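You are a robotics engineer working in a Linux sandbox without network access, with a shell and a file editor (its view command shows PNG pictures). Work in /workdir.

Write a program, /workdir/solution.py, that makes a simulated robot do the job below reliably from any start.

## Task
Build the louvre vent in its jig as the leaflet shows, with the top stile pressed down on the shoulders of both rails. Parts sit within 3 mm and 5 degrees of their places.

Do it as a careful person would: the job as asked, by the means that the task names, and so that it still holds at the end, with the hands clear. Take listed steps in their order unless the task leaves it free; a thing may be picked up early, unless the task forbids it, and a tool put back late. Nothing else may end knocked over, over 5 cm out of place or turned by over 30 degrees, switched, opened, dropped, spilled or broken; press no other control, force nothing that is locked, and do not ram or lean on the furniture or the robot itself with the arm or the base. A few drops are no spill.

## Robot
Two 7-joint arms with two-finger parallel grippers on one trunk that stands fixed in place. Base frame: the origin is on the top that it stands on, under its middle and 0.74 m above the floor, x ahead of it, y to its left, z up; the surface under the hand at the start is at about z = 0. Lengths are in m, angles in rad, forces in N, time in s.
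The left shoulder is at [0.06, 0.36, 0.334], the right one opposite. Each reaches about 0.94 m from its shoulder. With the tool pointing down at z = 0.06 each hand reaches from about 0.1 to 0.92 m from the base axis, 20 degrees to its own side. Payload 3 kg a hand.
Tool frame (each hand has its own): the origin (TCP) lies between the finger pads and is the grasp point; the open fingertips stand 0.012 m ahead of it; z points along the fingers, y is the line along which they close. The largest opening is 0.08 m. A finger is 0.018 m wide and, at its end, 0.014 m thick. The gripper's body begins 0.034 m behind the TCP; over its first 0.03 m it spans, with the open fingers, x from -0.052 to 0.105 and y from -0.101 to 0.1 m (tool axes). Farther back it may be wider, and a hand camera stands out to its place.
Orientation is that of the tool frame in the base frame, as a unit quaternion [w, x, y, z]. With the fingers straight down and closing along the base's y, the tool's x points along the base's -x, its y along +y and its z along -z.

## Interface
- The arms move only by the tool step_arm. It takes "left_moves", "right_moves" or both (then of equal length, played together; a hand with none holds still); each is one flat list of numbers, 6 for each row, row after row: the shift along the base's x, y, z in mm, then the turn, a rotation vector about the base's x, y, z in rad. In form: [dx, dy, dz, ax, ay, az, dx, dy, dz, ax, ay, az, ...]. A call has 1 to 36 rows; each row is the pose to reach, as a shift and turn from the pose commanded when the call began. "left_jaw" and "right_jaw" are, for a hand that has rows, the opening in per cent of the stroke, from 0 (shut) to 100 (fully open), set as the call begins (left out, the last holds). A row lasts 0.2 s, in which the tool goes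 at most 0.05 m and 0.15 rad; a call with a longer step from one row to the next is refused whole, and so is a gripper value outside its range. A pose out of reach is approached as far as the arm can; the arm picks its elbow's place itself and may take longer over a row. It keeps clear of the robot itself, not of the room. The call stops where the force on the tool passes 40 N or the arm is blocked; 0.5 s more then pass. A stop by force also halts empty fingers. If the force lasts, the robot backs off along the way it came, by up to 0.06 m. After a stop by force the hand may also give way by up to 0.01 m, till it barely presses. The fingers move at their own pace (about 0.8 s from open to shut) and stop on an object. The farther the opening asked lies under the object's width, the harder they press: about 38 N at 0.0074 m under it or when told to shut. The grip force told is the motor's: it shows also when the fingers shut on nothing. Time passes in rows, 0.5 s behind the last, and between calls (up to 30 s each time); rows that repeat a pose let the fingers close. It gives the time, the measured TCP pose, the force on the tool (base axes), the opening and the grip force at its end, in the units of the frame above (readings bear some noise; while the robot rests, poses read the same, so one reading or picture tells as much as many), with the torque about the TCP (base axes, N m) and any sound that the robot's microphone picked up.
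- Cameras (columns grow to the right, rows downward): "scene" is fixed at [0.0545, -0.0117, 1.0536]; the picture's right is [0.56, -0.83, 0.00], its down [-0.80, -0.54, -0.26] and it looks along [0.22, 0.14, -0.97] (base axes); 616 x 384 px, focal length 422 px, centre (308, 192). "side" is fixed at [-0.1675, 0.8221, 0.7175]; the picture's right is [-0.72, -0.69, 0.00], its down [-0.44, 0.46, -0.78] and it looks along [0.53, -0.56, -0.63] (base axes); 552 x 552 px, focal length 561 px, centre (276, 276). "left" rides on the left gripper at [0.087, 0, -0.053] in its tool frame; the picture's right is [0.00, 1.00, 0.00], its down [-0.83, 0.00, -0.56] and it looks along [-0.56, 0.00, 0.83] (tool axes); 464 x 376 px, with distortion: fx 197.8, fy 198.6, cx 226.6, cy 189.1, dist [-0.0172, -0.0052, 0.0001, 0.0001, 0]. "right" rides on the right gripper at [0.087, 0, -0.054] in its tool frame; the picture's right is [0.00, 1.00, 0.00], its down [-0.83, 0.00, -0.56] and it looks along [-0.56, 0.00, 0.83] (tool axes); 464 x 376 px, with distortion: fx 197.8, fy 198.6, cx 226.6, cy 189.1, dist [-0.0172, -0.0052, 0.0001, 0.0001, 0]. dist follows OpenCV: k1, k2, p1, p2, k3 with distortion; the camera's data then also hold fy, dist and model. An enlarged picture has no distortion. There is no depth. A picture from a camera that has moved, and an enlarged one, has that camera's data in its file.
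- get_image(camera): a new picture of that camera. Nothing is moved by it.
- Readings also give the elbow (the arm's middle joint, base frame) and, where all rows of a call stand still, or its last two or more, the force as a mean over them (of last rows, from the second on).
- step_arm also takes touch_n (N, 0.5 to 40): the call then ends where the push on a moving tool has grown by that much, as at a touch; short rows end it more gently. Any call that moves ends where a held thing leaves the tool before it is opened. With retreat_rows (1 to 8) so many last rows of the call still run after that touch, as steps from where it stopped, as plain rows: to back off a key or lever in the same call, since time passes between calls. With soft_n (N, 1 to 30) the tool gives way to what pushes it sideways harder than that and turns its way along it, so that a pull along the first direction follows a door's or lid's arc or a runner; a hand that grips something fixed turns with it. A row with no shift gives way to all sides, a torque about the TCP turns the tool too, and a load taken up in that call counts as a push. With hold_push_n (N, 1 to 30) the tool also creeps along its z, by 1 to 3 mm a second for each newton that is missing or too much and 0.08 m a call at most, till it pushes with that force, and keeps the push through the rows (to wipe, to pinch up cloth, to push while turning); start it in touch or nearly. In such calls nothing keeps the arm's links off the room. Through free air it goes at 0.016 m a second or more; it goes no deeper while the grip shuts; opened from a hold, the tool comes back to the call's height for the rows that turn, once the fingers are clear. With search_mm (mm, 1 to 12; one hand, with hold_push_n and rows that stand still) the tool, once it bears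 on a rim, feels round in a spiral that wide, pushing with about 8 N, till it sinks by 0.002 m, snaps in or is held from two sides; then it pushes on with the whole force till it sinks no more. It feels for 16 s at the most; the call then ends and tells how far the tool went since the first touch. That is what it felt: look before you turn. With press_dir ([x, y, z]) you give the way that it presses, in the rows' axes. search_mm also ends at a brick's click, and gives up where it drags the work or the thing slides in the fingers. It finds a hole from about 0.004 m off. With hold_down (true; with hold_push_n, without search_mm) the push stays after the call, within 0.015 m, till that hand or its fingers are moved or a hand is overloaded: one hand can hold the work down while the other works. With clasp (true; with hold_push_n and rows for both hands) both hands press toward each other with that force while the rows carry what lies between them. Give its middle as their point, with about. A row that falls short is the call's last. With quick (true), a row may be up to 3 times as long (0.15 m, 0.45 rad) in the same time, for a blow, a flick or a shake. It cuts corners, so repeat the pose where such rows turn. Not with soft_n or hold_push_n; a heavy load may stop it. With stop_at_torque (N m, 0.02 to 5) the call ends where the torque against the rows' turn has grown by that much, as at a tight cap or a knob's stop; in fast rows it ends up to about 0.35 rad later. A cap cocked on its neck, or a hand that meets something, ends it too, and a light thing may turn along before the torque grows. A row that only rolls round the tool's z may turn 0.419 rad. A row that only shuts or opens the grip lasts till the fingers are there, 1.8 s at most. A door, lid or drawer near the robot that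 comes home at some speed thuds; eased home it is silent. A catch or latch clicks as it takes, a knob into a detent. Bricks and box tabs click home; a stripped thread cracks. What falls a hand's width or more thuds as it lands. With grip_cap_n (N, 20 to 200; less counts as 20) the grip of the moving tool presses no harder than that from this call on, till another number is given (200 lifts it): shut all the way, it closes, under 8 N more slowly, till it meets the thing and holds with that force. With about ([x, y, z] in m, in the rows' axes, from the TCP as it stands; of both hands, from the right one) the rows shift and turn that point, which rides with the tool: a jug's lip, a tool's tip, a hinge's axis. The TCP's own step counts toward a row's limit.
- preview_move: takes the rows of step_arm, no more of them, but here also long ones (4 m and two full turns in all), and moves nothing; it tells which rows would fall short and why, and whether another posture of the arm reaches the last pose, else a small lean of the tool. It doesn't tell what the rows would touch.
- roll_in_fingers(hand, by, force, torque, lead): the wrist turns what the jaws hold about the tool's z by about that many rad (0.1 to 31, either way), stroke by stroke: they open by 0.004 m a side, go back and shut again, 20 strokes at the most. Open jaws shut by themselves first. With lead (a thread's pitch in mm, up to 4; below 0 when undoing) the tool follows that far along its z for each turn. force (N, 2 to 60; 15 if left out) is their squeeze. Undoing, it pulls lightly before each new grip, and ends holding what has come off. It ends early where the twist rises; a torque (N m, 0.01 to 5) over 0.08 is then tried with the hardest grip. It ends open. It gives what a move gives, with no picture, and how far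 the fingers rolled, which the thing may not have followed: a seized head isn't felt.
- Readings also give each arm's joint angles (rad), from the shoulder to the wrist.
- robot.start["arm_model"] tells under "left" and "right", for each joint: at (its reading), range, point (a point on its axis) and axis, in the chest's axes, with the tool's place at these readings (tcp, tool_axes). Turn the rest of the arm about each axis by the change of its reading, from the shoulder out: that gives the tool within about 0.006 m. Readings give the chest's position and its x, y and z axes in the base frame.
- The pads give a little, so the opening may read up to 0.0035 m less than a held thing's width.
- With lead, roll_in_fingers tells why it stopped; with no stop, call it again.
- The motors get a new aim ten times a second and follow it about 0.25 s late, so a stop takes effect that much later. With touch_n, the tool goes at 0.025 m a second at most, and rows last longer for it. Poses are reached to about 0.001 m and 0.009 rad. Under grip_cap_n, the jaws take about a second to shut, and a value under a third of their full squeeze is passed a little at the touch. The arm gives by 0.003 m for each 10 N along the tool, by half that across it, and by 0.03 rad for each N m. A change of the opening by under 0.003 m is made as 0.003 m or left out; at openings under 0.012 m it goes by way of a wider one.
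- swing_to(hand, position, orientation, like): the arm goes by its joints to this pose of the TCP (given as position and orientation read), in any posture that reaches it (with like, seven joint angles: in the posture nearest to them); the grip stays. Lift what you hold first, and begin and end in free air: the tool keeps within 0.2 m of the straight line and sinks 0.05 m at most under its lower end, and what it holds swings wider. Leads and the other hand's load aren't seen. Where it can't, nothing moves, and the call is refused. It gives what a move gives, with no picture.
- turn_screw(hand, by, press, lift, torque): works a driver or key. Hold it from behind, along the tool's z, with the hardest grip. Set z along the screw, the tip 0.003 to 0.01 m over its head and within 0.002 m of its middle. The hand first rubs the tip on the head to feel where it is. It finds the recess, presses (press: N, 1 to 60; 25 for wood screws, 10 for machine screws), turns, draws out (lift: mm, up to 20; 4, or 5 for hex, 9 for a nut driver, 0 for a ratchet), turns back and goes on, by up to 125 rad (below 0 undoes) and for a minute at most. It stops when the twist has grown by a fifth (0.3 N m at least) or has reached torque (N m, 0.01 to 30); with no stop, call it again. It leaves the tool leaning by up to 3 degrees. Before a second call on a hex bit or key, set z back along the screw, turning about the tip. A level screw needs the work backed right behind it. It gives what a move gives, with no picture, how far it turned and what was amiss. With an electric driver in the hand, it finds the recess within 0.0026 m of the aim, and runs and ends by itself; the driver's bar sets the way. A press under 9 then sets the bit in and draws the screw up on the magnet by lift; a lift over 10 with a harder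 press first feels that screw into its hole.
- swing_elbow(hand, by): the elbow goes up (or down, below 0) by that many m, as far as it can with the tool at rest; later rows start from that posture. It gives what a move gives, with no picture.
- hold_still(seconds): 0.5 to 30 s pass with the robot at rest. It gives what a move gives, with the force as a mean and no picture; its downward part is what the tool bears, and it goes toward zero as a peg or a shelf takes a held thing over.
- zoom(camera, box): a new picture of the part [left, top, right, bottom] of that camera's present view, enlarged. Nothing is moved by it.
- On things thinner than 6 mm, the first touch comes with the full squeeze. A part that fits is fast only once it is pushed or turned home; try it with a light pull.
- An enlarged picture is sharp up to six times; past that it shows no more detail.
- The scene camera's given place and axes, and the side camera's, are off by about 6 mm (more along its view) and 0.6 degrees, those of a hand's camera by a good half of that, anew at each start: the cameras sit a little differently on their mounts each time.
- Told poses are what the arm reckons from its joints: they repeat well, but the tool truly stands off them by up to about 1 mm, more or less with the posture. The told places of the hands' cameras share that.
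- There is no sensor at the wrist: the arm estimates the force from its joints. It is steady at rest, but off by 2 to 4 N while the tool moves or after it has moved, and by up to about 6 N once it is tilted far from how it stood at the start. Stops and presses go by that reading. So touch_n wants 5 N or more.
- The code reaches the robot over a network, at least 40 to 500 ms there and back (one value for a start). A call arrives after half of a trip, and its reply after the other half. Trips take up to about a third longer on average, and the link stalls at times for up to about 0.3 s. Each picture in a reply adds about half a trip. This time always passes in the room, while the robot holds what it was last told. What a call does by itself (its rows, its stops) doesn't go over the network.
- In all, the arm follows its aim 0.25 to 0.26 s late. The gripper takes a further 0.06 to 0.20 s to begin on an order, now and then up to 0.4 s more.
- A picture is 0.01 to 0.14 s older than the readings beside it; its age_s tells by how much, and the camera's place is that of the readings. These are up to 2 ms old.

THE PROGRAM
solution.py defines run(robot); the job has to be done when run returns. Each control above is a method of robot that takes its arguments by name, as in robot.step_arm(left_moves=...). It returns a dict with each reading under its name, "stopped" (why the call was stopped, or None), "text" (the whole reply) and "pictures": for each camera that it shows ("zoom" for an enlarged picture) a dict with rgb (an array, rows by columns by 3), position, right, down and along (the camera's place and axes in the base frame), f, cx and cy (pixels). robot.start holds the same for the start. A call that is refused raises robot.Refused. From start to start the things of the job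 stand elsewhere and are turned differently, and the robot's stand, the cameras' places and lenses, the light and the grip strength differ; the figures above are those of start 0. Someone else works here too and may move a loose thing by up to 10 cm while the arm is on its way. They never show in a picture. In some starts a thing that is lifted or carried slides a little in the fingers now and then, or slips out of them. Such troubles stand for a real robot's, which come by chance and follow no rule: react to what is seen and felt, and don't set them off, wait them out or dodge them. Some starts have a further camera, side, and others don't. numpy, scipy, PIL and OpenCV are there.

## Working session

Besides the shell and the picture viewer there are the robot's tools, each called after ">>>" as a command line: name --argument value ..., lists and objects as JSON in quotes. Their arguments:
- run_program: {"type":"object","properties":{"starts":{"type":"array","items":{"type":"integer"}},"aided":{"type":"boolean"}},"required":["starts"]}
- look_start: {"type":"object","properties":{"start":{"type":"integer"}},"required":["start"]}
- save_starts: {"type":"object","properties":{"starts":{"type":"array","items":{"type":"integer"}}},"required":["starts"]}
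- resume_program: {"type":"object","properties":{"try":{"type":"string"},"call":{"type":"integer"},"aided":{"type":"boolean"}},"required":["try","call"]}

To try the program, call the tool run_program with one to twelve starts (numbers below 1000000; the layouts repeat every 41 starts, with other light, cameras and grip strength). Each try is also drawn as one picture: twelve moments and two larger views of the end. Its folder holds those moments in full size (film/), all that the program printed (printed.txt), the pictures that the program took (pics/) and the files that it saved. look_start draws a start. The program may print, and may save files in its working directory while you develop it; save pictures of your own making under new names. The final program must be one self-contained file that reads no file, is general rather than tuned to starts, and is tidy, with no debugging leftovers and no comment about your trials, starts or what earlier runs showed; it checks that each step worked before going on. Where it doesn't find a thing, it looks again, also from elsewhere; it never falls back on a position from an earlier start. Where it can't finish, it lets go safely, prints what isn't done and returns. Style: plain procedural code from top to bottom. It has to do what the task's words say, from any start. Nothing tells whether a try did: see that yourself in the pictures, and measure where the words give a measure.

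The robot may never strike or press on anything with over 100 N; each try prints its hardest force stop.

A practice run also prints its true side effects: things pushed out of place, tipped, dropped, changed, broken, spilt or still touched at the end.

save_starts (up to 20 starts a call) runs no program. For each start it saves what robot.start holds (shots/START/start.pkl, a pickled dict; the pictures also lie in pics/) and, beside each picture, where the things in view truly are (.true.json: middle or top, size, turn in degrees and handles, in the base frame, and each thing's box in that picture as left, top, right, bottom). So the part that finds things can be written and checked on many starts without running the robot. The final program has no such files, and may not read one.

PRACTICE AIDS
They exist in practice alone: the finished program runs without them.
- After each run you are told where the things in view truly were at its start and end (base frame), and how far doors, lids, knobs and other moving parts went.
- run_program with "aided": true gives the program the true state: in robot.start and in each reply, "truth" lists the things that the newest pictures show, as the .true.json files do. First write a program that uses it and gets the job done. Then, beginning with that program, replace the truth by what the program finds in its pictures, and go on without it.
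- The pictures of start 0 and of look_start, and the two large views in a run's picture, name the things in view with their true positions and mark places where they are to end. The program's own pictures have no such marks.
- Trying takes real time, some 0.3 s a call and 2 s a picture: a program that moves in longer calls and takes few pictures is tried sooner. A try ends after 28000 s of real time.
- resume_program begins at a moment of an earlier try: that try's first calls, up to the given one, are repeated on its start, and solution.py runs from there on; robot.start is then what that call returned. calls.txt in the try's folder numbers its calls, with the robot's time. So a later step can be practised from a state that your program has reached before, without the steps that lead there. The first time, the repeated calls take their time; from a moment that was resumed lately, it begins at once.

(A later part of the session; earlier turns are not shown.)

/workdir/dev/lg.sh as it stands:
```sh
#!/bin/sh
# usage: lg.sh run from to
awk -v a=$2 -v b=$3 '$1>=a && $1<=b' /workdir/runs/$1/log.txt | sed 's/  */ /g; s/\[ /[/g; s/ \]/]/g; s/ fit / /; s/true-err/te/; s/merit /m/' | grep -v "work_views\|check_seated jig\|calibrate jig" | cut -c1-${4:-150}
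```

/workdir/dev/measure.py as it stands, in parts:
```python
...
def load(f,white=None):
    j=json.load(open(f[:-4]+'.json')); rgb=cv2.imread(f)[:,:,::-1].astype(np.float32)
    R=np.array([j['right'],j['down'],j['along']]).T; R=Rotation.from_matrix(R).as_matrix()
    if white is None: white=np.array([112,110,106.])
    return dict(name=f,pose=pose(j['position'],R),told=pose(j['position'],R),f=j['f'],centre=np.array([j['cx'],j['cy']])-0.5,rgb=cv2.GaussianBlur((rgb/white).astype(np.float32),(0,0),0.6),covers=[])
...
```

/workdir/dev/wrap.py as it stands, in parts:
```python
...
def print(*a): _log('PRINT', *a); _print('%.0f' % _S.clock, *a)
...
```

>>> run_program --starts '[16,8,0,22]' --aided true

```text
start 16: the program ran to its end; ended at 2372 s after 1054 calls; force stops 1, the hardest at 40 N; side effects: none; picture: runs/020_start16/film.png
truly, at the start (base frame, m): slotted stile middle [0.21, 0.088, 0.012], turned -90.0 degrees; slotted stile middle [0.304, 0.08, 0.012], turned -105.0 degrees; vent rail middle [0.29, 0.272, 0.017], turned -108.0 degrees; vent rail middle [0.326, 0.39, 0.017], turned 52.0 degrees; louvre slat middle [0.168, -0.146, 0.085], turned 0.0 degrees; louvre slat middle [0.168, -0.198, 0.085], turned 0.0 degrees; louvre slat middle [0.168, -0.254, 0.085], turned 0.0 degrees; louvre slat middle [0.252, -0.15, 0.085], turned 0.0 degrees; louvre slat middle [0.252, -0.198, 0.085], turned 0.0 degrees; louvre slat middle [0.252, -0.25, 0.085], turned 0.0 degrees; leaflet middle [0.484, 0.1, 0.133], turned -90.0 degrees
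truly, at the end (base frame, m): slotted stile middle [0.135, 0.1, 0.024], turned -90.0 degrees; slotted stile middle [0.236, 0.051, 0.012], turned -103.0 degrees; vent rail middle [0.134, -0.012, 0.091], turned 90.0 degrees; vent rail middle [0.316, 0.27, 0.017], turned 47.0 degrees; louvre slat middle [0.135, 0.175, 0.091], turned 135.0 degrees; louvre slat middle [0.134, 0.115, 0.091], turned 135.0 degrees; louvre slat middle [0.134, 0.055, 0.091], turned 135.0 degrees; louvre slat middle [0.134, 0.144, 0.091], turned 135.0 degrees; louvre slat middle [0.134, 0.085, 0.091], turned -45.0 degrees; louvre slat middle [0.135, 0.025, 0.091], turned -45.0 degrees
2372 Not done: the rails, the top stile
2372 cpu 527 s real 4194 s calls 1054

start 8: the program ran to its end; ended at 2995 s after 1066 calls; force stops 1, the hardest at 40 N; side effects: none; picture: runs/020_start8/film.png
truly, at the start (base frame, m): slotted stile middle [0.366, 0.172, 0.012], turned -81.0 degrees; slotted stile middle [0.452, 0.167, 0.012], turned -93.0 degrees; vent rail middle [0.209, 0.169, 0.017], turned 4.0 degrees; vent rail middle [0.208, 0.363, 0.017], turned -155.0 degrees; louvre slat middle [0.318, -0.096, 0.085], turned 0.0 degrees; louvre slat middle [0.318, -0.148, 0.085], turned 0.0 degrees; louvre slat middle [0.318, -0.204, 0.085], turned 0.0 degrees; louvre slat middle [0.402, -0.1, 0.085], turned 0.0 degrees; louvre slat middle [0.402, -0.148, 0.085], turned 0.0 degrees; louvre slat middle [0.402, -0.2, 0.085], turned 0.0 degrees; leaflet middle [0.608, 0.111, 0.133], turned -86.0 degrees
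truly, at the end (base frame, m): slotted stile middle [0.285, 0.15, 0.024], turned -90.0 degrees; slotted stile middle [0.452, 0.167, 0.012], turned -93.0 degrees; vent rail middle [0.285, 0.038, 0.091], turned 90.0 degrees; vent rail middle [0.216, 0.338, 0.017], turned -163.0 degrees; louvre slat middle [0.285, 0.225, 0.091], turned -45.0 degrees; louvre slat middle [0.285, 0.195, 0.091], turned 135.0 degrees; louvre slat middle [0.286, 0.136, 0.091], turned 135.0 degrees; louvre slat middle [0.286, 0.106, 0.091], turned 135.0 degrees; louvre slat middle [0.285, 0.165, 0.091], turned -45.0 degrees; louvre slat middle [0.286, 0.076, 0.091], turned -45.0 degrees
246 the slat slipped out of the right hand
420 the slat is not where it was
447 the slat is not where it was
687 it found no way there; nothing moved
1498 it found no way there; nothing moved
2995 Not done: the rails, the top stile
2995 cpu 770 s real 4948 s calls 1066

start 0: the program ran to its end; ended at 822 s after 390 calls; force stops 0; side effects: none; picture: runs/020_start0/film.png
truly, at the start (base frame, m): slotted stile middle [0.434, 0.126, 0.012], turned -99.0 degrees; slotted stile middle [0.51, 0.138, 0.012], turned -88.0 degrees; vent rail middle [0.287, 0.608, 0.017], turned -73.0 degrees; vent rail middle [0.278, 0.421, 0.017], turned -173.0 degrees; louvre slat middle [0.368, -0.096, 0.085], turned 0.0 degrees; louvre slat middle [0.368, -0.148, 0.085], turned 0.0 degrees; louvre slat middle [0.368, -0.204, 0.085], turned 0.0 degrees; louvre slat middle [0.452, -0.1, 0.085], turned 0.0 degrees; louvre slat middle [0.452, -0.148, 0.085], turned 0.0 degrees; louvre slat middle [0.452, -0.2, 0.085], turned 0.0 degrees; leaflet middle [0.661, 0.119, 0.133], turned -93.0 degrees
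truly, at the end (base frame, m): slotted stile middle [0.335, 0.151, 0.024], turned -90.0 degrees; slotted stile middle [0.335, 0.151, 0.158], turned 90.0 degrees; vent rail middle [0.335, 0.263, 0.091], turned 90.0 degrees; vent rail middle [0.335, 0.038, 0.091], turned -90.0 degrees; louvre slat middle [0.335, 0.225, 0.091], turned -45.0 degrees; louvre slat middle [0.335, 0.165, 0.091], turned -45.0 degrees; louvre slat middle [0.336, 0.105, 0.091], turned -45.0 degrees; louvre slat middle [0.335, 0.195, 0.091], turned -45.0 degrees; louvre slat middle [0.335, 0.135, 0.091], turned 135.0 degrees; louvre slat middle [0.336, 0.075, 0.091], turned -45.0 degrees
682 the stile slipped out of the right hand
822 The vent is built.
822 cpu 190 s real 1779 s calls 390

start 22: the program ran to its end; ended at 2154 s after 887 calls; force stops 1, the hardest at 40 N; side effects: none; picture: runs/020_start22/film.png
truly, at the start (base frame, m): slotted stile middle [0.233, 0.091, 0.012], turned -97.0 degrees; slotted stile middle [0.314, 0.099, 0.012], turned 88.0 degrees; vent rail middle [0.212, 0.543, 0.017], turned 106.0 degrees; vent rail middle [0.285, 0.329, 0.017], turned -173.0 degrees; louvre slat middle [0.168, -0.146, 0.085], turned 0.0 degrees; louvre slat middle [0.168, -0.198, 0.085], turned 0.0 degrees; louvre slat middle [0.168, -0.254, 0.085], turned 0.0 degrees; louvre slat middle [0.252, -0.15, 0.085], turned 0.0 degrees; louvre slat middle [0.252, -0.198, 0.085], turned 0.0 degrees; louvre slat middle [0.252, -0.25, 0.085], turned 0.0 degrees; leaflet middle [0.476, 0.123, 0.133], turned -87.0 degrees
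truly, at the end (base frame, m): slotted stile middle [0.135, 0.1, 0.024], turned -90.0 degrees; slotted stile middle [0.314, 0.099, 0.012], turned 88.0 degrees; vent rail middle [0.449, 0.474, 0.017], turned 113.0 degrees; vent rail middle [0.135, -0.011, 0.091], turned -90.0 degrees; louvre slat middle [0.135, 0.175, 0.091], turned -45.0 degrees; louvre slat middle [0.135, 0.115, 0.091], turned -45.0 degrees; louvre slat middle [0.135, 0.055, 0.091], turned -45.0 degrees; louvre slat middle [0.135, 0.145, 0.091], turned 135.0 degrees; louvre slat middle [0.135, 0.085, 0.091], turned -45.0 degrees; louvre slat middle [0.135, 0.025, 0.091], turned -45.0 degrees
266 the slat slipped out of the right hand
301 it found no way there; nothing moved
2154 Not done: the rails, the top stile
2154 cpu 647 s real 3912 s calls 887
```

```bash
cd /workdir && grep "FAIL\|X\|(D.*(D.*(D" dev/plan_b.txt | cut -c1-330; wc -l dev/plan_b.txt; pgrep -af t_plan; cat > dev/t_swings.py <<'EOF'
import sys,pickle,glob,numpy as np
np.set_printoptions(precision=2,suppress=True,linewidth=200)
S=[s for f in sys.argv[1:] for s in pickle.load(open(f'/workdir/runs/{f}/swings.pkl','rb'))]
print(len(S)); print(set(s['text'][:60] for s in S[:400:100]))
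off=np.array([np.abs(s['q1']-s['like']).max() for s in S]); print('off quantiles',np.quantile(off,[.5,.9,.99,1]), (off>0.05).sum())
for s in S:
    if np.abs(s['q1']-s['like']).max()>0.05 or s['stopped']: print('%.0f'%s['t1'],s['arm'],s['load'],'dq',s['like']-s['q0'],'off',s['q1']-s['like'],(s['stopped'] or '')[:60])
EOF
python3 dev/t_swings.py 020_start16 020_start8 020_start0 020_start22 | head -40; grep -h STOP runs/020_start*/log.txt | cut -c1-220
```

```text
8 0 stile:r2  rail:(Dr [209. 169.]>[-69. -29.])rh7  rail:(Dr [208. 363.]>[ -0. -20.])(Dr [208. 343.]>[ 0. 20.])(Dr [208. 363.]>[ -0. -20.])(Dr [208. 343.]>[ 0. 20.])(Dr [208. 363.]>[ -0. -20.])(Dr [208. 343.]>[ 0. 20.])(Dr [208. 363.]>[ -0. -20.])(Dr [208. 343.]>[ 0. 20.])(Dr [208. 363.]>[ -0. -20.])(Dr [208. 343.]>[ 0. 20.]) FA
16 0 stile:r3  rail:rh7  rail:(Dr [326. 390.]>[-15. -37.])(Dr [311. 353.]>[ -0. -20.])(Dr [311. 333.]>[ -0. -20.])(Dr [311. 313.]>[ -0. -20.])(Dr [311. 293.]>[ -0. -20.])(Dr [311. 273.]>[  8. -18.])(Dr [318. 255.]>[-18.   8.])(Dr [300. 262.]>[ 8. 18.])(Dr [308. 281.]>[ 11. -28.])(Dr [319. 253.]>[-28.  11.]) FAIL [291. 264.  17.]
22 0 stile:r1  rail:rh6  rail:(Dl [212. 543.]>[129.  54.])(Dl [341. 597.]>[20.  0.])(Dl [361. 597.]>[ 14. -14.])(Dl [375. 582.]>[ 14. -14.])(Dl [390. 568.]>[18. -8.])(Dl [408. 561.]>[-11. -28.])(Dl [397. 533.]>[ 51. -21.])(Dl [447. 512.]>[-15. -37.])(Dl [432. 475.]>[ 0. 30.])(Dl [432. 505.]>[ -0. -40.]) FAIL [432. 465.  17.] yaw
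16 1 stile:r3  rail:rh7  rail:(Dl [324. 471.]>[ 92. -38.])(Dl [416. 433.]>[18. -8.])(Dl [435. 425.]>[14. 14.])(Dl [449. 440.]>[ -8. -18.])(Dl [441. 421.]>[ -8. -18.])(Dl [434. 403.]>[15. 37.])(Dl [449. 440.]>[ 0. 55.])(Dl [449. 495.]>[-21.  21.])(Dl [428. 516.]>[-21. -51.])(Dl [407. 465.]>[11. 28.]) FAIL [418. 493.  17.] yaw -38
22 1 stile:r4  rail:rh7  rail:(Dl [255. 575.]>[69. 29.])(Dl [325. 604.]>[20.  0.])(Dl [345. 604.]>[18. -8.])(Dl [363. 596.]>[ 14. -14.])(Dl [377. 582.]>[  8. -18.])(Dl [385. 564.]>[ -0. -20.])(Dl [385. 544.]>[14. 14.])(Dl [399. 558.]>[37. 15.])(Dl [436. 573.]>[-21. -51.])(Dl [415. 522.]>[ 21. -21.]) FAIL [436. 501.  17.] yaw 16 
27 1 stile:l2  rail:rh7  rail:(Dr [ 35. 203.]>[-14. -14.])(Dr [ 21. 189.]>[-18.   8.])(Dr [  3. 197.]>[-18.   8.])rrrrr(Dr [-16. 204.]>[-18.   8.])r FAIL [-34. 212.  17.] yaw 170  stile:(Dl [363.  -6.]>[-37.  15.])r1 t464
80 dev/plan_b.txt
1368
{'clock: 600.7\nleft_position: [0.3312, 0.5478, 0.481]\nleft_ori', 'clock: 5.8\nleft_position: [0.5642, 0.2002, 0.4002]\nleft_orie', 'clock: 1550.8\nleft_position: [0.3402, 0.1954, 0.1939]\nleft_o', 'clock: 1092.4\nleft_position: [0.3777, 0.1974, 0.1853]\nleft_o'}
off quantiles [0.02 0.06 0.22 0.91] 209
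65 left None dq [ 0.49  0.28  0.39  0.22  0.03 -0.37  0.37] off [-0.1  -0.    0.1   0.    0.01 -0.   -0.  ] 
68 left None dq [-0.82  0.15 -0.12  0.22  0.79  0.1   1.3 ] off [ 0.08  0.   -0.08 -0.    0.01  0.01 -0.  ] 
70 left None dq [ 0.53 -0.21  0.38 -0.17 -0.64 -0.12  0.95] off [-0.08 -0.01  0.08 -0.    0.01  0.01 -0.01] 
93 right None dq [-0.57  0.04  0.7  -0.12 -0.57  0.09  2.12] off [ 0.19  0.   -0.19  0.   -0.02 -0.    0.02] 
128 right None dq [ 0.52 -0.41 -0.42  0.52  0.31 -0.49 -1.64] off [-0.06  0.    0.06 -0.    0.02  0.   -0.01] 
175 left None dq [ 0.33  0.33  0.61  0.08 -0.   -0.51  0.13] off [ 0.12 -0.   -0.12 -0.    0.    0.    0.  ] 
225 right slat dq [ 0.28 -0.18 -0.01  0.13 -0.51 -0.14  0.02] off [-0.07  0.01  0.07  0.   -0.01 -0.    0.01] 
226 right slat dq [ 0.17 -0.07 -0.08  0.1  -0.32 -0.09  0.  ] off [-0.1   0.01  0.1   0.   -0.01  0.    0.01] 
247 right None dq [-0.96 -1.2   0.53  0.56  0.86  0.51 -0.44] off [ 0.04  0.06 -0.04  0.01 -0.05 -0.04  0.05] 
316 left slat dq [-0.79 -0.3   0.08  0.36  0.4   0.49 -2.07] off [ 0.12 -0.   -0.12  0.   -0.   -0.    0.01] 
318 left slat dq [-0.68  0.01 -0.25  0.24  0.07  0.24 -0.48] off [ 0.23 -0.   -0.23  0.   -0.   -0.    0.01] 
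320 left slat dq [-0.91  0.09  0.05 -0.14  0.05  0.37 -1.47] off [ 0.1  0.  -0.1 -0.   0.   0.  -0. ] 
351 right slat dq [-0.41 -0.25  0.45  0.37 -0.11  0.26  0.03] off [ 0.02  0.05 -0.02 -0.   -0.06  0.01  0.05] 
352 right slat dq [-0.1  -0.06  0.13  0.06  0.04 -0.01 -0.05] off [ 0.04  0.04 -0.04 -0.   -0.05  0.02  0.04] 
433 right slat dq [-0.03 -0.71 -0.33  0.38 -1.36  0.3  -0.16] off [-0.05 -0.    0.05 -0.   -0.    0.01  0.  ] 
579 right None dq [ 0.47  0.59  0.44 -0.22 -0.11 -0.44  0.29] off [-0.07  0.    0.07 -0.   -0.    0.    0.  ] 
609 left None dq [ 0.4   0.32  0.41  0.01  0.17 -0.67  1.28] off [-0.09 -0.    0.1   0.01 -0.01 -0.01  0.01] 
610 left None dq [ 0.12  0.03 -0.08 -0.01  0.08 -0.05  0.14] off [-0.1   0.    0.1  -0.   -0.01  0.    0.01] 
629 left rail dq [ 0.27 -0.3  -0.11  0.34 -0.21  0.29 -1.63] off [-0.12 -0.    0.12  0.    0.01 -0.   -0.01] 
631 left rail dq [ 0.25 -0.13 -0.17  0.18 -0.11  0.12 -0.82] off [-0.05 -0.    0.05 -0.    0.01  0.   -0.01] 
672 right None dq [ 0.53  0.73  0.34 -0.58 -0.05 -0.25  0.64] off [-0.08 -0.    0.09  0.   -0.01  0.    0.01] 
712 left None dq [ 0.31 -0.37  0.17 -0.29 -0.34 -0.04 -0.5 ] off [-0.08  0.    0.08 -0.   -0.01  0.01  0.  ] 
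737 right None dq [ 0.54  0.72  0.32 -0.56 -0.05 -0.26 -0.1 ] off [-0.1  -0.    0.1   0.   -0.01 -0.    0.  ] 
793 right None dq [ 0.6   0.68  0.29 -0.45 -0.02 -0.34  0.66] off [-0.06 -0.    0.06  0.   -0.   -0.    0.  ] 
824 left None dq [ 0.51  0.13  0.25 -0.04 -0.37 -0.01 -0.08] off [-0.15 -0.    0.15 -0.    0.01 -0.   -0.01] 
825 left None dq [-0.42 -0.05 -0.27  0.12  0.32  0.05  0.54] off [ 0.06 -0.   -0.06  0.   -0.   -0.    0.01] 
834 left None dq [ 0.36 -0.31  0.02 -0.   -0.22  0.31 -0.11] off [-0.16 -0.    0.16  0.    0.   -0.   -0.  ] 
877 right None dq [-0.04 -0.09  0.24  0.25 -0.82 -0.55 -2.36] off [-0.05  0.01  0.05 -0.   -0.02  0.    0.01] 
887 left None dq [ 0.7   0.47  0.51  0.5  -0.43 -0.74 -0.33] off [-0.08 -0.    0.08  0.    0.01 -0.   -0.01] 
926 right None dq [-0.47 -0.55 -0.42  0.23  0.08  0.41  0.29] off [-0.06  0.    0.06 -0.    0.    0.    0.  ] 
943 right None dq [ 0.53  0.52  0.38 -0.16 -0.19 -0.52 -0.1 ] off [-0.05  0.    0.05  0.    0.   -0.    0.  ] 
983 right None dq [-0.05  1.08  0.07 -1.78  0.35  1.29 -2.  ] off [-0.02  0.01  0.05 -0.01 -0.04  0.01  0.02] 
1028 right None dq [-0.29 -0.5  -0.48  0.2  -0.05  0.41 -0.08] off [-0.06 -0.    0.05  0.    0.01 -0.   -0.01] 
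1072 right None dq [-0.58 -0.54 -0.31  0.23  0.02  0.42 -1.44] off [-0.06 -0.    0.06  0.   -0.   -0.    0.  ] 
1083 left None dq [-1.85 -0.21  0.83  0.13  0.86  0.45  2.12] off [-0.06 -0.02  0.05 -0.01  0.02  0.02 -0.03] 
1091 left None dq [-0.06 -0.24  0.86 -0.11 -0.66 -0.07  0.15] off [ 0.07 -0.   -0.07 -0.    0.    0.    0.  ] 
1158 right None dq [ 0.56  0.57  0.23 -0.21  0.02 -0.46  1.48] off [-0.08  0.    0.08 -0.    0.01  0.   -0.01] 
 682.2   STOP stopped (right hand): the held thing left the tool; the commanded pose is now the measured one gaps 0.0 0.0
 157.6   STOP stopped in row 12 (right hand): the force on the tool passed its limit at 40 N (the readings are from after the stop); the commanded pose is now the measured one gaps 0.0799 0.034
 266.5   STOP stopped in row 7 (right hand): the held thing left the tool; the commanded pose is now the measured one gaps 0.0181 0.0
1754.3   STOP stopped in row 12 (left hand): the force on the tool passed its limit at 40 N (the readings are from after the stop); the commanded pose is now the measured one gaps 0.0 0.0481
 246.1   STOP stopped (right hand): the held thing left the tool; the commanded pose is now the measured one gaps 0.0801 0.0
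1543.9   STOP stopped in row 12 (right hand): the force on the tool passed its limit at 40 N (the readings are from after the stop); the commanded pose is now the measured one gaps 0.0265 0.0047Traceback (most recent call last):
  File "/workdir/dev/t_swings.py", line 7, in <module>
    if np.abs(s['q1']-s['like']).max()>0.05 or s['stopped']: print('%.0f'%s['t1'],s['arm'],s['load'],'dq',s['like']-s['q0'],'off',s['q1']-s['like'],(s['stopped'] or '')[:60])
                                                             ~~~~~^^^^^^^^^^^^^^^^^^^^^^^^^^^^^^^^^^^^^^^^^^^^^^^^^^^^^^^^^^^^^^^^^^^^^^^^^^^^^^^^^^^^^^^^^^^^^^^^^^^^^^^^^^^^
BrokenPipeError: [Errno 32] Broken pipe
```

```bash
cd /workdir && cat > dev/t_swings.py <<'EOF'
import sys,pickle,glob,numpy as np
import matplotlib; matplotlib.use('Agg'); import matplotlib.pyplot as plt
np.set_printoptions(precision=2,suppress=True,linewidth=200)
S=[dict(s,run=f) for f in sys.argv[1:] for s in pickle.load(open(f'/workdir/runs/{f}/swings.pkl','rb'))]
for s in S:
    o=s['q1']-s['like']; o2=o.copy(); o2[0]=o[0]+o[2]; o2[2]=0
    if np.abs(o2).max()>0.08 or np.abs(o).max()>0.3 or s['stopped']: print(s['run'],'%.0f'%s['t1'],s['arm'],s['load'],'like',s['like'],'off',o,(s['stopped'] or '')[:60])
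d=np.array([np.abs(s['q1']-s['q0']) for s in S]); t=np.array([s['t1']-s['t0'] for s in S]); p=np.array([s['path'] for s in S])
f,a=plt.subplots(1,2,figsize=(12,5)); a[0].plot(d.max(1),t,'.',ms=3); a[0].set_ylim(0,7); a[1].plot(p,t,'.',ms=3); a[1].set_ylim(0,7); plt.savefig('/workdir/view/sw.png',dpi=80)
EOF
python3 dev/t_swings.py 020_start16 020_start8 020_start0 020_start22 2>&1 | tail -30; dev/lg.sh 020_start22 150 165; dev/lg.sh 020_start8 1535 1550;  dev/lg.sh 020_start16 1745 1760
```

```text
Traceback (most recent call last):
  File "/workdir/dev/t_swings.py", line 2, in <module>
    import matplotlib; matplotlib.use('Agg'); import matplotlib.pyplot as plt
    ^^^^^^^^^^^^^^^^^
ModuleNotFoundError: No module named 'matplotlib'
 151.5 measured_near stile f011 out 0.97 ends 0.94 n 115 m180 d [0.3 -0. -0.5] [-0.2 0. 0.2] te [0.6 0.2 0.2]
 151.5 put right the bottom stile cost 0.7
 155.4 measured_near stile f012 out 0.98 ends 0.94 n 155 m218 d [0. -0.1 -0.1] [0.2 0. 0.3] te [0.5 0.3 -0.]
 159.0 measured_near stile f013 out 0.98 ends 0.94 n 143 m211 d [0.2 0.1 -1.2] [-0.2 0. 0.1] te [0.6 -0.1 0.]
 163.8 feel right F 18 short 8.8 at [135.2 100.1 39.3] force [1.4 -2. 1.2] load [135.4 100.3 23.8]
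1536.6 look_again rail f079 out 0.98 ends 0.98 n 125 m113 d [-0.4 -0.1 -0.2] [0.1 0.1 -0.] te [-0.2 0.6 -0.]
1543.9 STOP stopped in row 12 (right hand): the force on the tool passed its limit at 40 N (the readings are from after the stop); the commanded pose 
1543.9 feel right F 6 short 6.5 at [216. 346.3 48.4] force [0.2 0.2 -1.1] load 
1549.4 feel right F 20 short 4.8 at [233.5 367.4 111.3] force [-1.1 -1. -3.1] load 
1750.0 feel right F 6 short 5.6 at [315.1 275.7 45.4] force [1.3 1.1 -0.2] load 
1755.9 feel right F 20 short 4.5 at [326.9 304.3 111.] force [0.7 0.4 0.4] load 
```

```bash
cd /workdir; wc -l src/*; cat src/a_geom.py src/b_kit.py
```

```text
  151 src/a_geom.py
  106 src/b_kit.py
  131 src/c_arm.py
  314 src/d_plan.py
  127 src/e_fit.py
  113 src/f_find.py
  120 src/g_act.py
  230 src/h_know.py
  257 src/i_job.py
 1549 total
"""Builds the louvre vent in its jig: bottom stile, six slats, two rails, top stile.

The hand cameras find each thing by its colour and measure it by laying a model on its edges.
Every grip and way is planned against boxes that stand for the things and the robot.
"""
import itertools

import cv2
import numpy as np
from scipy.optimize import least_squares
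from scipy.spatial.transform import Rotation

MM = 0.001
DEG = np.pi / 180
X, Y, Z = np.eye(3)


class Record:
    """A bundle of named values."""

    def __init__(self, **fields):
        self.__dict__.update(fields)


class Setback(Exception):
    """A step did not work out."""


# ---------------------------------------------------------------- poses (4 x 4 matrices, singly or in arrays)

def pose(position=(0, 0, 0), axes=np.eye(3)):
    T = np.zeros(np.broadcast_shapes(np.shape(position)[:-1], np.shape(axes)[:-2]) + (4, 4))
    T[..., :3, :3], T[..., :3, 3], T[..., 3, 3] = axes, position, 1
    return T


def rotation(vector):
    return Rotation.from_rotvec(np.reshape(vector, (-1, 3))).as_matrix().reshape(np.shape(vector)[:-1] + (3, 3))


def shift(x=0.0, y=0.0, z=0.0):
    return pose(np.stack(np.broadcast_arrays(x, y, z), -1))


def turn(axis, angle):
    return pose(axes=rotation(np.multiply.outer(angle, axis)))


def flat(x, y, z, yaw):
    return shift(x, y, z) @ turn(Z, yaw)


def inv(T):
    return np.linalg.inv(T)


def apply(T, points):
    return np.asarray(points, float) @ T[..., :3, :3].swapaxes(-1, -2) + (T[:3, 3] if T.ndim == 2 else T[..., None, :3, 3])


def difference(A, B):
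    """Shift and rotation vector, in base axes, that lead from pose A to pose B."""
    way = B[..., :3, 3] - A[..., :3, 3]
    twist = Rotation.from_matrix((B[..., :3, :3] @ A[..., :3, :3].swapaxes(-1, -2)).reshape(-1, 3, 3)).as_rotvec()
    return np.concatenate([way, twist.reshape(way.shape)], -1)


def moved(T, six):
    """Pose T shifted, and turned about its own origin, in base axes."""
    return pose(T[..., :3, 3] + six[..., :3], rotation(six[..., 3:]) @ T[..., :3, :3])


def raised(T, height):
    return shift(z=height) @ T


def length(v):
    return np.linalg.norm(v, axis=-1)


def unit(v):
    return v / length(v)[..., None]


def dot(a, b):
    return np.sum(a * b, axis=-1)


def axes_along(z, near_y):
    """Axes with this z, and y as near as can be to the given direction."""
    x = unit(np.cross(near_y, z))
    return np.stack([x, np.cross(unit(z), x), unit(z)], -1)


# ---------------------------------------------------------------- boxes: poses with half sizes and a rounding in the last row

FAR = 0.03


def box(T, half, rounding=0.0):
    return np.vstack([T[:3], np.r_[half, rounding]])


def block(x, y, z, rounding=0.0):
    limits = np.array([x, y, z])
    return box(pose(limits.mean(1)), np.ptp(limits, axis=1) / 2, rounding)


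def rod(start, end, radius):
    way = np.subtract(end, start)
    return box(pose(start + way / 2, axes_along(way, np.array([0.36, 0.48, 0.8]))), (0, 0, length(way) / 2), radius)


def carried(T, boxes):
    """The boxes in the base frame when their own frame is at T."""
    result = T[..., None, :, :3] @ boxes[..., :3, :]
    result[..., :3, 3] += T[..., None, :3, 3]
    result[..., 3, :] = boxes[..., 3, :]
    return result


def clearance(bodies, obstacles):
    """The least distance between two sets of boxes, up to FAR; below 0 where they overlap."""
    A, B = np.broadcast_arrays(bodies[..., :, None, :, :], obstacles[..., None, :, :, :])
    offset = np.einsum("...i,...ij->...j", A[..., :3, 3] - B[..., :3, 3], B[..., :3, :3])
    size = (length(bodies[..., 3, :3]) + bodies[..., 3, 3])[..., None] + B[..., 3, 3]
    near = length(np.maximum(np.abs(offset) - B[..., 3, :3], 0)) - size < FAR
    A, B, offset = A[near], B[near], offset[near]
    edges = A[:, :3, :3].swapaxes(1, 2) @ B[:, :3, :3]
    on_a = offset
    for _ in range(3):
        on_b = np.clip(on_a, -B[:, 3, :3], B[:, 3, :3])
        on_a = offset + np.einsum("ni,nij->nj", np.clip(dot(edges, (on_b - offset)[:, None]), -A[:, 3, :3], A[:, 3, :3]), edges)
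    crossed = np.cross(edges[:, :, None], np.eye(3)).reshape(-1, 9, 3)
    axes = unit(np.concatenate([np.broadcast_to(np.eye(3), edges.shape), edges, crossed, (on_a - on_b)[:, None]], 1) + 1e-9)
    apart = np.abs(axes @ offset[..., None]) - np.abs(axes) @ B[:, 3, :3, None] - np.abs(axes @ edges.swapaxes(1, 2)) @ A[:, 3, :3, None]
    gaps = np.full(near.shape, FAR)
    gaps[near] = apart.max((1, 2)) - A[:, 3, 3] - B[:, 3, 3]
    return gaps.min((-1, -2), initial=FAR)


def hidden(points, eye, boxes):
    """Which points have a box between them and the eye."""
    result = np.zeros(len(points), bool)
    for cover in boxes:
        start, half = (points - cover[:3, 3]) @ cover[:3, :3], cover[3, :3] + cover[3, 3]
        way = (eye - points) @ cover[:3, :3] + 1e-12
        one, other = (-half - start) / way, (half - start) / way
        near, far = np.minimum(one, other).max(1), np.maximum(one, other).min(1)
        result |= (near < far) & (far > 0.004) & (near < 1)
    return result


# ---------------------------------------------------------------- the kit, measured in mm

CORNERS = np.array([[1, 1], [-1, 1], [-1, -1], [1, -1]])
SIDES = np.array([[0, 1, 0], [-1, 0, 0], [0, -1, 0], [1, 0, 0]])


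def ring(z, half_x, half_y):
    return np.c_[CORNERS * [half_x, half_y], np.full(4, z)] * MM


def solid_edges(sections):
    """Edges (start, end, normals of both faces) of a stack of rectangles (z, half x, half y)."""
    rings = [ring(*section) for section in sections]
    faces = [[-Z] * 4]
    for low, high in zip(rings, rings[1:]):
        faces.append([unit(np.cross(low[(k + 1) % 4] - low[k], high[k] - low[k])) for k in range(4)])
    faces.append([Z] * 4)
    edges = []
    for i, k in itertools.product(range(len(rings)), range(4)):
        edges.append([rings[i][k], rings[i][(k + 1) % 4], faces[i][k], faces[i + 1][k]])
        if i:
            edges.append([rings[i - 1][k], rings[i][k], faces[i][k - 1], faces[i][k]])
    return np.array(edges)


def hole_edges(mouth, half_x, half_y):
    """Rim and throat of a chamfered hole that opens along the z of the pose 'mouth'."""
    rim, throat = ring(0, half_x + 2, half_y + 2), ring(-2, half_x, half_y)
    edges = []
    for k in range(4):
        slope = unit(Z - SIDES[k])
        edges.append([rim[k], rim[(k + 1) % 4], Z, slope])
        edges.append([throat[k], throat[(k + 1) % 4], slope, -SIDES[k]])
    edges = np.array(edges) @ mouth[:3, :3].T
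    edges[:, :2] += mouth[:3, 3]
    return edges


def grips(closing, approach, width, face, depths, offsets, tilts):
    """Rows of (tool pose in the part's frame, width, cost) for fingers that reach 'depth' past a face of the part."""
    found = []
    for side, flip, depth, offset, tilt in itertools.product((1, -1), (1, -1), depths, offsets, tilts):
        tip = 12 * np.cos(tilt * DEG) + 9 * np.sin(abs(tilt) * DEG)
        position = np.cross(closing, approach) * offset - side * approach * (face - depth + tip)
        cost = abs(tilt) / 40 + abs(offset) / 80 + 0.4 * (max(depths) - depth) / max(depths)
        found.append((pose(position * MM, axes_along(side * approach, flip * closing)) @ turn(Y, tilt * DEG), width * MM, cost))
    return found


def shape(name, colour, solids, holes=(), holds=()):
    """A model of convex solids, with holes (mouth, half x, half y) in the first of them, and the grips that hold it."""
    groups = [solid_edges(sections) for sections in solids] + [hole_edges(*hole) for hole in holes]
    counts = [len(group) for group in groups]
    boxes = []
    for sections in solids:
        z, half_x, half_y = np.array(sections).T * MM
        boxes.append(box(shift(z=(z[0] + z[-1]) / 2), (half_x.max(), half_y.max(), (z[-1] - z[0]) / 2)))
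    model = Record(name=name, colour=colour, edges=np.concatenate(groups), boxes=np.array(boxes),
                   owner=np.repeat(list(range(len(solids))) + [0] * len(holes), counts),
                   hollow=np.repeat(np.arange(len(groups)) >= len(solids), counts))
    model.half = np.abs(model.edges[:, 0]).max(0)
    model.rest = turn(Y, np.pi / 2) if model.half.argmax() == 2 else np.eye(4)
    model.grips, model.widths, model.grip_costs = [np.array([hold[k] for hold in holds]) for k in range(3)]
    return model


def mirrored(sections):
    return [(-z, half_x, half_y) for z, half_x, half_y in sections[::-1]]


TILTS = (0, -15, 15, -30, 30, -45, 45)
SLOTS = [flat((k - 2.5) * 30 * MM, 0, 12 * MM, 45 * DEG) for k in range(6)]
MORTISES = [shift(side * 112 * MM, 0, 12 * MM) for side in (-1, 1)]
RACK_SLOTS = [shift(x * MM, y * MM, 33 * MM) for x in (-42.3, 42.3) for y in (-52.3, 0, 52.3)]
STILE_HOLES = [(slot, 14.1, 3.1) for slot in SLOTS] + [(mortise, 10.1, 6.1) for mortise in MORTISES]
TENON = [(55, 10, 6), (75.8, 10, 6), (79, 7.7, 3.7)]
SLAT_END = [(76.5, 14, 3), (79, 12.3, 1.25)]

STILE = shape("stile", "wood", [[(-12, 130, 17), (12, 130, 17)]],
              STILE_HOLES + [(turn(Y, np.pi) @ mouth @ turn(Z, -2 * np.arctan2(mouth[1, 0], mouth[0, 0])), a, b) for mouth, a, b in STILE_HOLES],
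              grips(Y, Z, 34, 12, (10, 18), (0, -30, 30, -70, 70, -110, 110), TILTS[:5])
              + grips(Z, Y, 24, 17, (22,), (0, -60, 60, -90, 90), TILTS[:5]))
RAIL = shape("rail", "wood", [[(-55, 18, 17), (55, 18, 17)], TENON, mirrored(TENON)], (),
             grips(Y, Z, 12, 79, (22,), (0,), TILTS) + grips(X, Z, 20, 79, (20,), (-5, 5), TILTS)
             + grips(X, Y, 36, 17, (18, 28), (0, -20, 20, -40, 40), TILTS)
             + grips(Y, X, 34, 18, (18, 28), (0, -20, 20, -40, 40), TILTS))
SLAT = shape("slat", "slat", [mirrored(SLAT_END) + SLAT_END], (),
             grips(Y, Z, 6, 79, (20,), (0, -4, 4), TILTS)
             + grips(X, Z, 28, 79, (20,), (0,), TILTS[:3])
             + grips(X, Y, 28, 3, (5.2, 12), (0, -25, 25, -45, 45, -65, 65), TILTS[:3])
             + grips(Y, X, 6, 14, (22,), (0, -25, 25, -45, 45, -65, 65), TILTS))
JIG = shape("jig", "green", [[(0, 155, 35), (23.7, 155, 35)]], [(shift(z=23.7 * MM), 130.5, 17.5)])
RACK = shape("slat rack", "green", [[(0, 70.5, 70.5), (33, 70.5, 70.5)]])
STAND = shape("rail stand", "green", [[(0, 28, 65), (30, 28, 65)]], [(shift(0, y * MM, 30 * MM), 10.2, 6.3) for y in (-40, 40)])
LEAFLET = shape("leaflet", "paper", [[(-4, 163, 210), (0, 163, 210)]])
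LEAFLET.rest = turn(Y, -54 * DEG) @ shift(163 * MM)
LEAFLET.boxes = np.array([block((-0.163, 0.163), (-0.218, 0.218), (-0.17, 0))])
JIG.boxes = np.array([JIG.boxes[0], block((-0.176, 0.176), (-0.011, 0.011), (0, 0.005))])
RACK.boxes = np.array([RACK.boxes[0], block((-0.011, 0.011), (-0.092, 0.092), (0, 0.005))])
STAND.boxes = np.array([STAND.boxes[0], block((-0.011, 0.011), (-0.086, 0.086), (0, 0.005))])

HALF_TURNS = np.array([np.eye(4), turn(Z, np.pi), turn(X, np.pi), turn(Y, np.pi)])
STILE.symmetries, RAIL.symmetries, SLAT.symmetries = HALF_TURNS[:2], HALF_TURNS, HALF_TURNS
KIT = {JIG: 1, RACK: 1, STAND: 1, SLAT: 6, LEAFLET: 1, STILE: 2, RAIL: 2}
```

```bash
cd /workdir; cat src/c_arm.py
```

```text
# ---------------------------------------------------------------- the robot's shape and kinematics

MOUNT = pose((0.087, 0, -0.0535), axes_along(np.array([-0.562, 0, 0.827]), -X))
GRIPPER = np.array([block((-0.009, 0.009), (0, 0.014), (-0.006, 0.012)), block((-0.009, 0.009), (-0.014, 0), (-0.006, 0.012)),
                    block((-0.0105, 0.0105), (0.002, 0.021), (-0.034, -0.012)), block((-0.0105, 0.0105), (-0.021, -0.002), (-0.034, -0.012)),
                    block((-0.022, 0.022), (-0.101, 0.101), (-0.1, -0.036), 0.006),
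                    block((-0.052, 0), (-0.02, 0.02), (-0.1, -0.04), 0.006),
                    block((0, 0.115), (-0.022, 0.022), (-0.1, -0.037), 0.006)])
TABLE = block((-1, 2), (-2, 2), (-1, 0))[None]
CAMERA_POST = np.array([rod((0, 0, 0), (0, 0, 0.045), 0.052), block((-0.13, 0.07), (-0.03, 0.03), (0.08, 0.125)), rod((-0.005, 0, 0.1), (-0.2, 0, 1), 0.028)])
OUT_OF_BOUNDS = np.array([block((-1, -0.38), (-2, 2), (0, 2)), block((1, 2), (-2, 2), (0, 2)), block((-1, 2), (0.92, 2), (0, 2)),
                          block((-1, 2), (-2, -0.92), (0, 2)), block((-1, 2), (-2, -0.62), (0, 0.3))])
PARK = np.array([0, -0.6, -0.55, 2.15, 0, 1.8, -2.05])


def read_arm(start, name):
    """The arm's joint axes and links, in the posture of its model."""
    model, chest = start["arm_model"][name], np.array(start["chest position"])
    axes, points = unit(np.array(model["axis"])), np.array(model["point"]) + chest
    twists = np.zeros((7, 4, 4))
    twists[:, :3, :3], twists[:, :3, 3] = np.cross(np.eye(3), axes[:, None]), np.cross(points, axes)
    tool = pose(model["tcp"] + chest, Rotation.from_matrix(np.array(model["tool_axes"]).T).as_matrix())
    shoulder, _, upper, elbow, wrist, _, flange = points
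    forearm = unit(axes[4] * dot(axes[4], wrist - elbow))
    bulge = axes[5] * np.sign(axes[5] @ np.cross(forearm, Z) * shoulder[1])
    links = [(2, shoulder - 0.07 * axes[1], shoulder + 0.07 * axes[1], 0.065), (3, shoulder, upper, 0.07),
             (4, elbow - 0.055 * axes[3], elbow + 0.055 * axes[3], 0.07), (5, wrist - 0.38 * forearm, wrist, 0.065),
             (5, wrist - 0.2 * forearm + 0.05 * bulge, wrist + 0.075 * bulge, 0.055),
             (6, wrist, flange, 0.06), (7, *apply(tool, [(0, 0, -0.24), (0, 0, -0.13)]), 0.055),
             (7, *apply(tool, [(0, -0.06, -0.125), (0, 0.06, -0.125)]), 0.04)]
    foot = shoulder * [1, 1, 0]
    return Record(name=name, at=np.array(model["at"]), range=np.array(model["range"]), axes=axes, points=points, twists=twists, tool=tool,
                  link_numbers=[link[0] for link in links], links=np.array([rod(*link[1:]) for link in links]),
                  base=np.array([rod(foot, shoulder, 0.08), box(pose(foot + [-0.07, 0, 0]), (0.09, 0.11, 0.07))]),
                  keep_out=rod(foot, shoulder, 0.095), lens=start["pictures"][name], correction=np.eye(4), white=None, load=None, grip=None, width=0.0)


def joint_motion(arm, k, reading):
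    """How joint k moves what lies beyond it."""
    angle, twist = (reading - arm.at[k])[..., None, None], arm.twists[k]
    return np.eye(4) + np.sin(angle) * twist + (1 - np.cos(angle)) * (twist @ twist)


def link_motions(arm, joints):
    """How the base and the seven links have moved."""
    motions = [np.broadcast_to(np.eye(4), joints.shape[:-1] + (4, 4))]
    for k in range(7):
        motions.append(motions[-1] @ joint_motion(arm, k, joints[..., k]))
    return np.stack(motions, -3)


def tool_at(arm, joints):
    return link_motions(arm, joints)[..., 7, :, :] @ arm.tool


def link_boxes(arm, joints):
    return carried(link_motions(arm, joints)[..., arm.link_numbers, :, :], arm.links[:, None])[..., 0, :, :]


def gripper_boxes(tool, opening):
    boxes = np.tile(GRIPPER, np.shape(opening) + (1, 1, 1))
    boxes[..., :4, 1, 3] += np.multiply.outer(opening, [0.5, -0.5, 0.5, -0.5])
    return carried(tool, boxes)


def angle_about(axis, a, b):
    """The turn about the axis that brings vector a toward vector b."""
    return np.arctan2(dot(axis, np.cross(a, b)), dot(a, b) - dot(axis, a) * dot(axis, b))


def angle_for_product(axis, a, b, product, sign):
    """The turn of vector a about the axis after which its scalar product with b has this value."""
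    fixed = dot(axis, a) * dot(axis, b)
    cosine = (product - fixed) / np.hypot(dot(a, b) - fixed, dot(axis, np.cross(a, b)))
    return angle_about(axis, a, b) + sign * np.arccos(np.where(np.abs(cosine) <= 1, cosine, np.nan))


def postures(arm, goals):
    """All joint solutions (goals, postures, 7) for evenly spread angles of the last joint; NaN where there is none."""
    axes, (low, high) = arm.axes, arm.range.T
    shoulder, elbow, wrist = arm.points[[0, 3, 4]]
    last, wrist_side, shoulder_side = np.array(list(itertools.product(np.linspace(low[6] + 0.1, high[6] - 0.1, 48), (1, -1), (1, -1)))).T

    def reading(k, change):
        return (arm.at[k] + change - low[k]) % (2 * np.pi) + low[k]

    def turned(k, value):
        return joint_motion(arm, k, value)[..., :3, :3]

    def times(matrix, vector):
        return (matrix @ vector[..., None])[..., 0]

    link6 = (goals @ inv(arm.tool))[:, None] @ joint_motion(arm, 6, 2 * arm.at[6] - last)
    span = link6[..., :3, :3] @ wrist + link6[..., :3, 3] - shoulder
    forearm, upper = wrist - elbow, shoulder - elbow
    q4 = reading(3, angle_for_product(axes[3], forearm, upper, (forearm @ forearm + upper @ upper - dot(span, span)) / 2, -1))
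    span4 = forearm - times(turned(3, q4).swapaxes(-1, -2), upper)
    span6 = times(link6[..., :3, :3].swapaxes(-1, -2), span)
    q6 = reading(5, angle_for_product(axes[5], span6, axes[4], span4 @ axes[4], wrist_side))
    q5 = reading(4, angle_about(axes[4], times(turned(5, q6), span6), span4))
    link3 = link6[..., :3, :3] @ (turned(3, q4) @ turned(4, q5) @ turned(5, q6)).swapaxes(-1, -2)
    q2 = reading(1, angle_for_product(axes[1], axes[2], axes[0], link3 @ axes[2] @ axes[0], shoulder_side))
    q1 = reading(0, angle_about(axes[0], turned(1, q2) @ axes[2], link3 @ axes[2]))
    q3 = reading(2, angle_about(axes[2], axes[1], (turned(0, q1) @ turned(1, q2)).swapaxes(-1, -2) @ link3 @ axes[1]))
    return np.stack([q1, q2, q3, q4, q5, q6, np.broadcast_to(last, q1.shape)], -1)


def follow(arm, joints, goals):
    """The joints after the tool has gone straight to the goals with the least motion; NaN where it cannot."""
    valid = np.isfinite(joints).all(-1)
    joints = np.where(valid[..., None], joints, arm.at)
    for _ in range(6):
        motions = link_motions(arm, joints)
        tool = motions[..., 7, :, :] @ arm.tool
        axes = dot(motions[..., :7, :3, :3], arm.axes[:, None])
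        points = dot(motions[..., :7, :3, :3], arm.points[:, None]) + motions[..., :7, :3, 3]
        effect = np.concatenate([np.cross(axes, tool[..., None, :3, 3] - points), axes], -1)
        error = difference(tool, goals)
        step = effect @ np.linalg.solve(effect.swapaxes(-1, -2) @ effect + 1e-5 * np.eye(6), error[..., None])
        joints = joints + np.clip(step[..., 0], -0.3, 0.3)
    return np.where((valid & (length(error) < MM))[..., None], joints, np.nan)


def strain(arm, joints):
    """A cost that grows as the joints near their ends or leave the plain posture; infinite where they cannot be."""
    low, high = arm.range.T
    spare = np.minimum(joints - low - [0, 0, 0, 0.5, 0, 0, 0], high - joints)
    cost = np.sum(0.012 / np.maximum(spare, 0.01) ** 2, -1) + joints ** 2 @ [0.05, 0, 0.1, 0, 0.1, 0, 0]
    return np.where(spare.min(-1) > 0.07, cost, np.inf)
```

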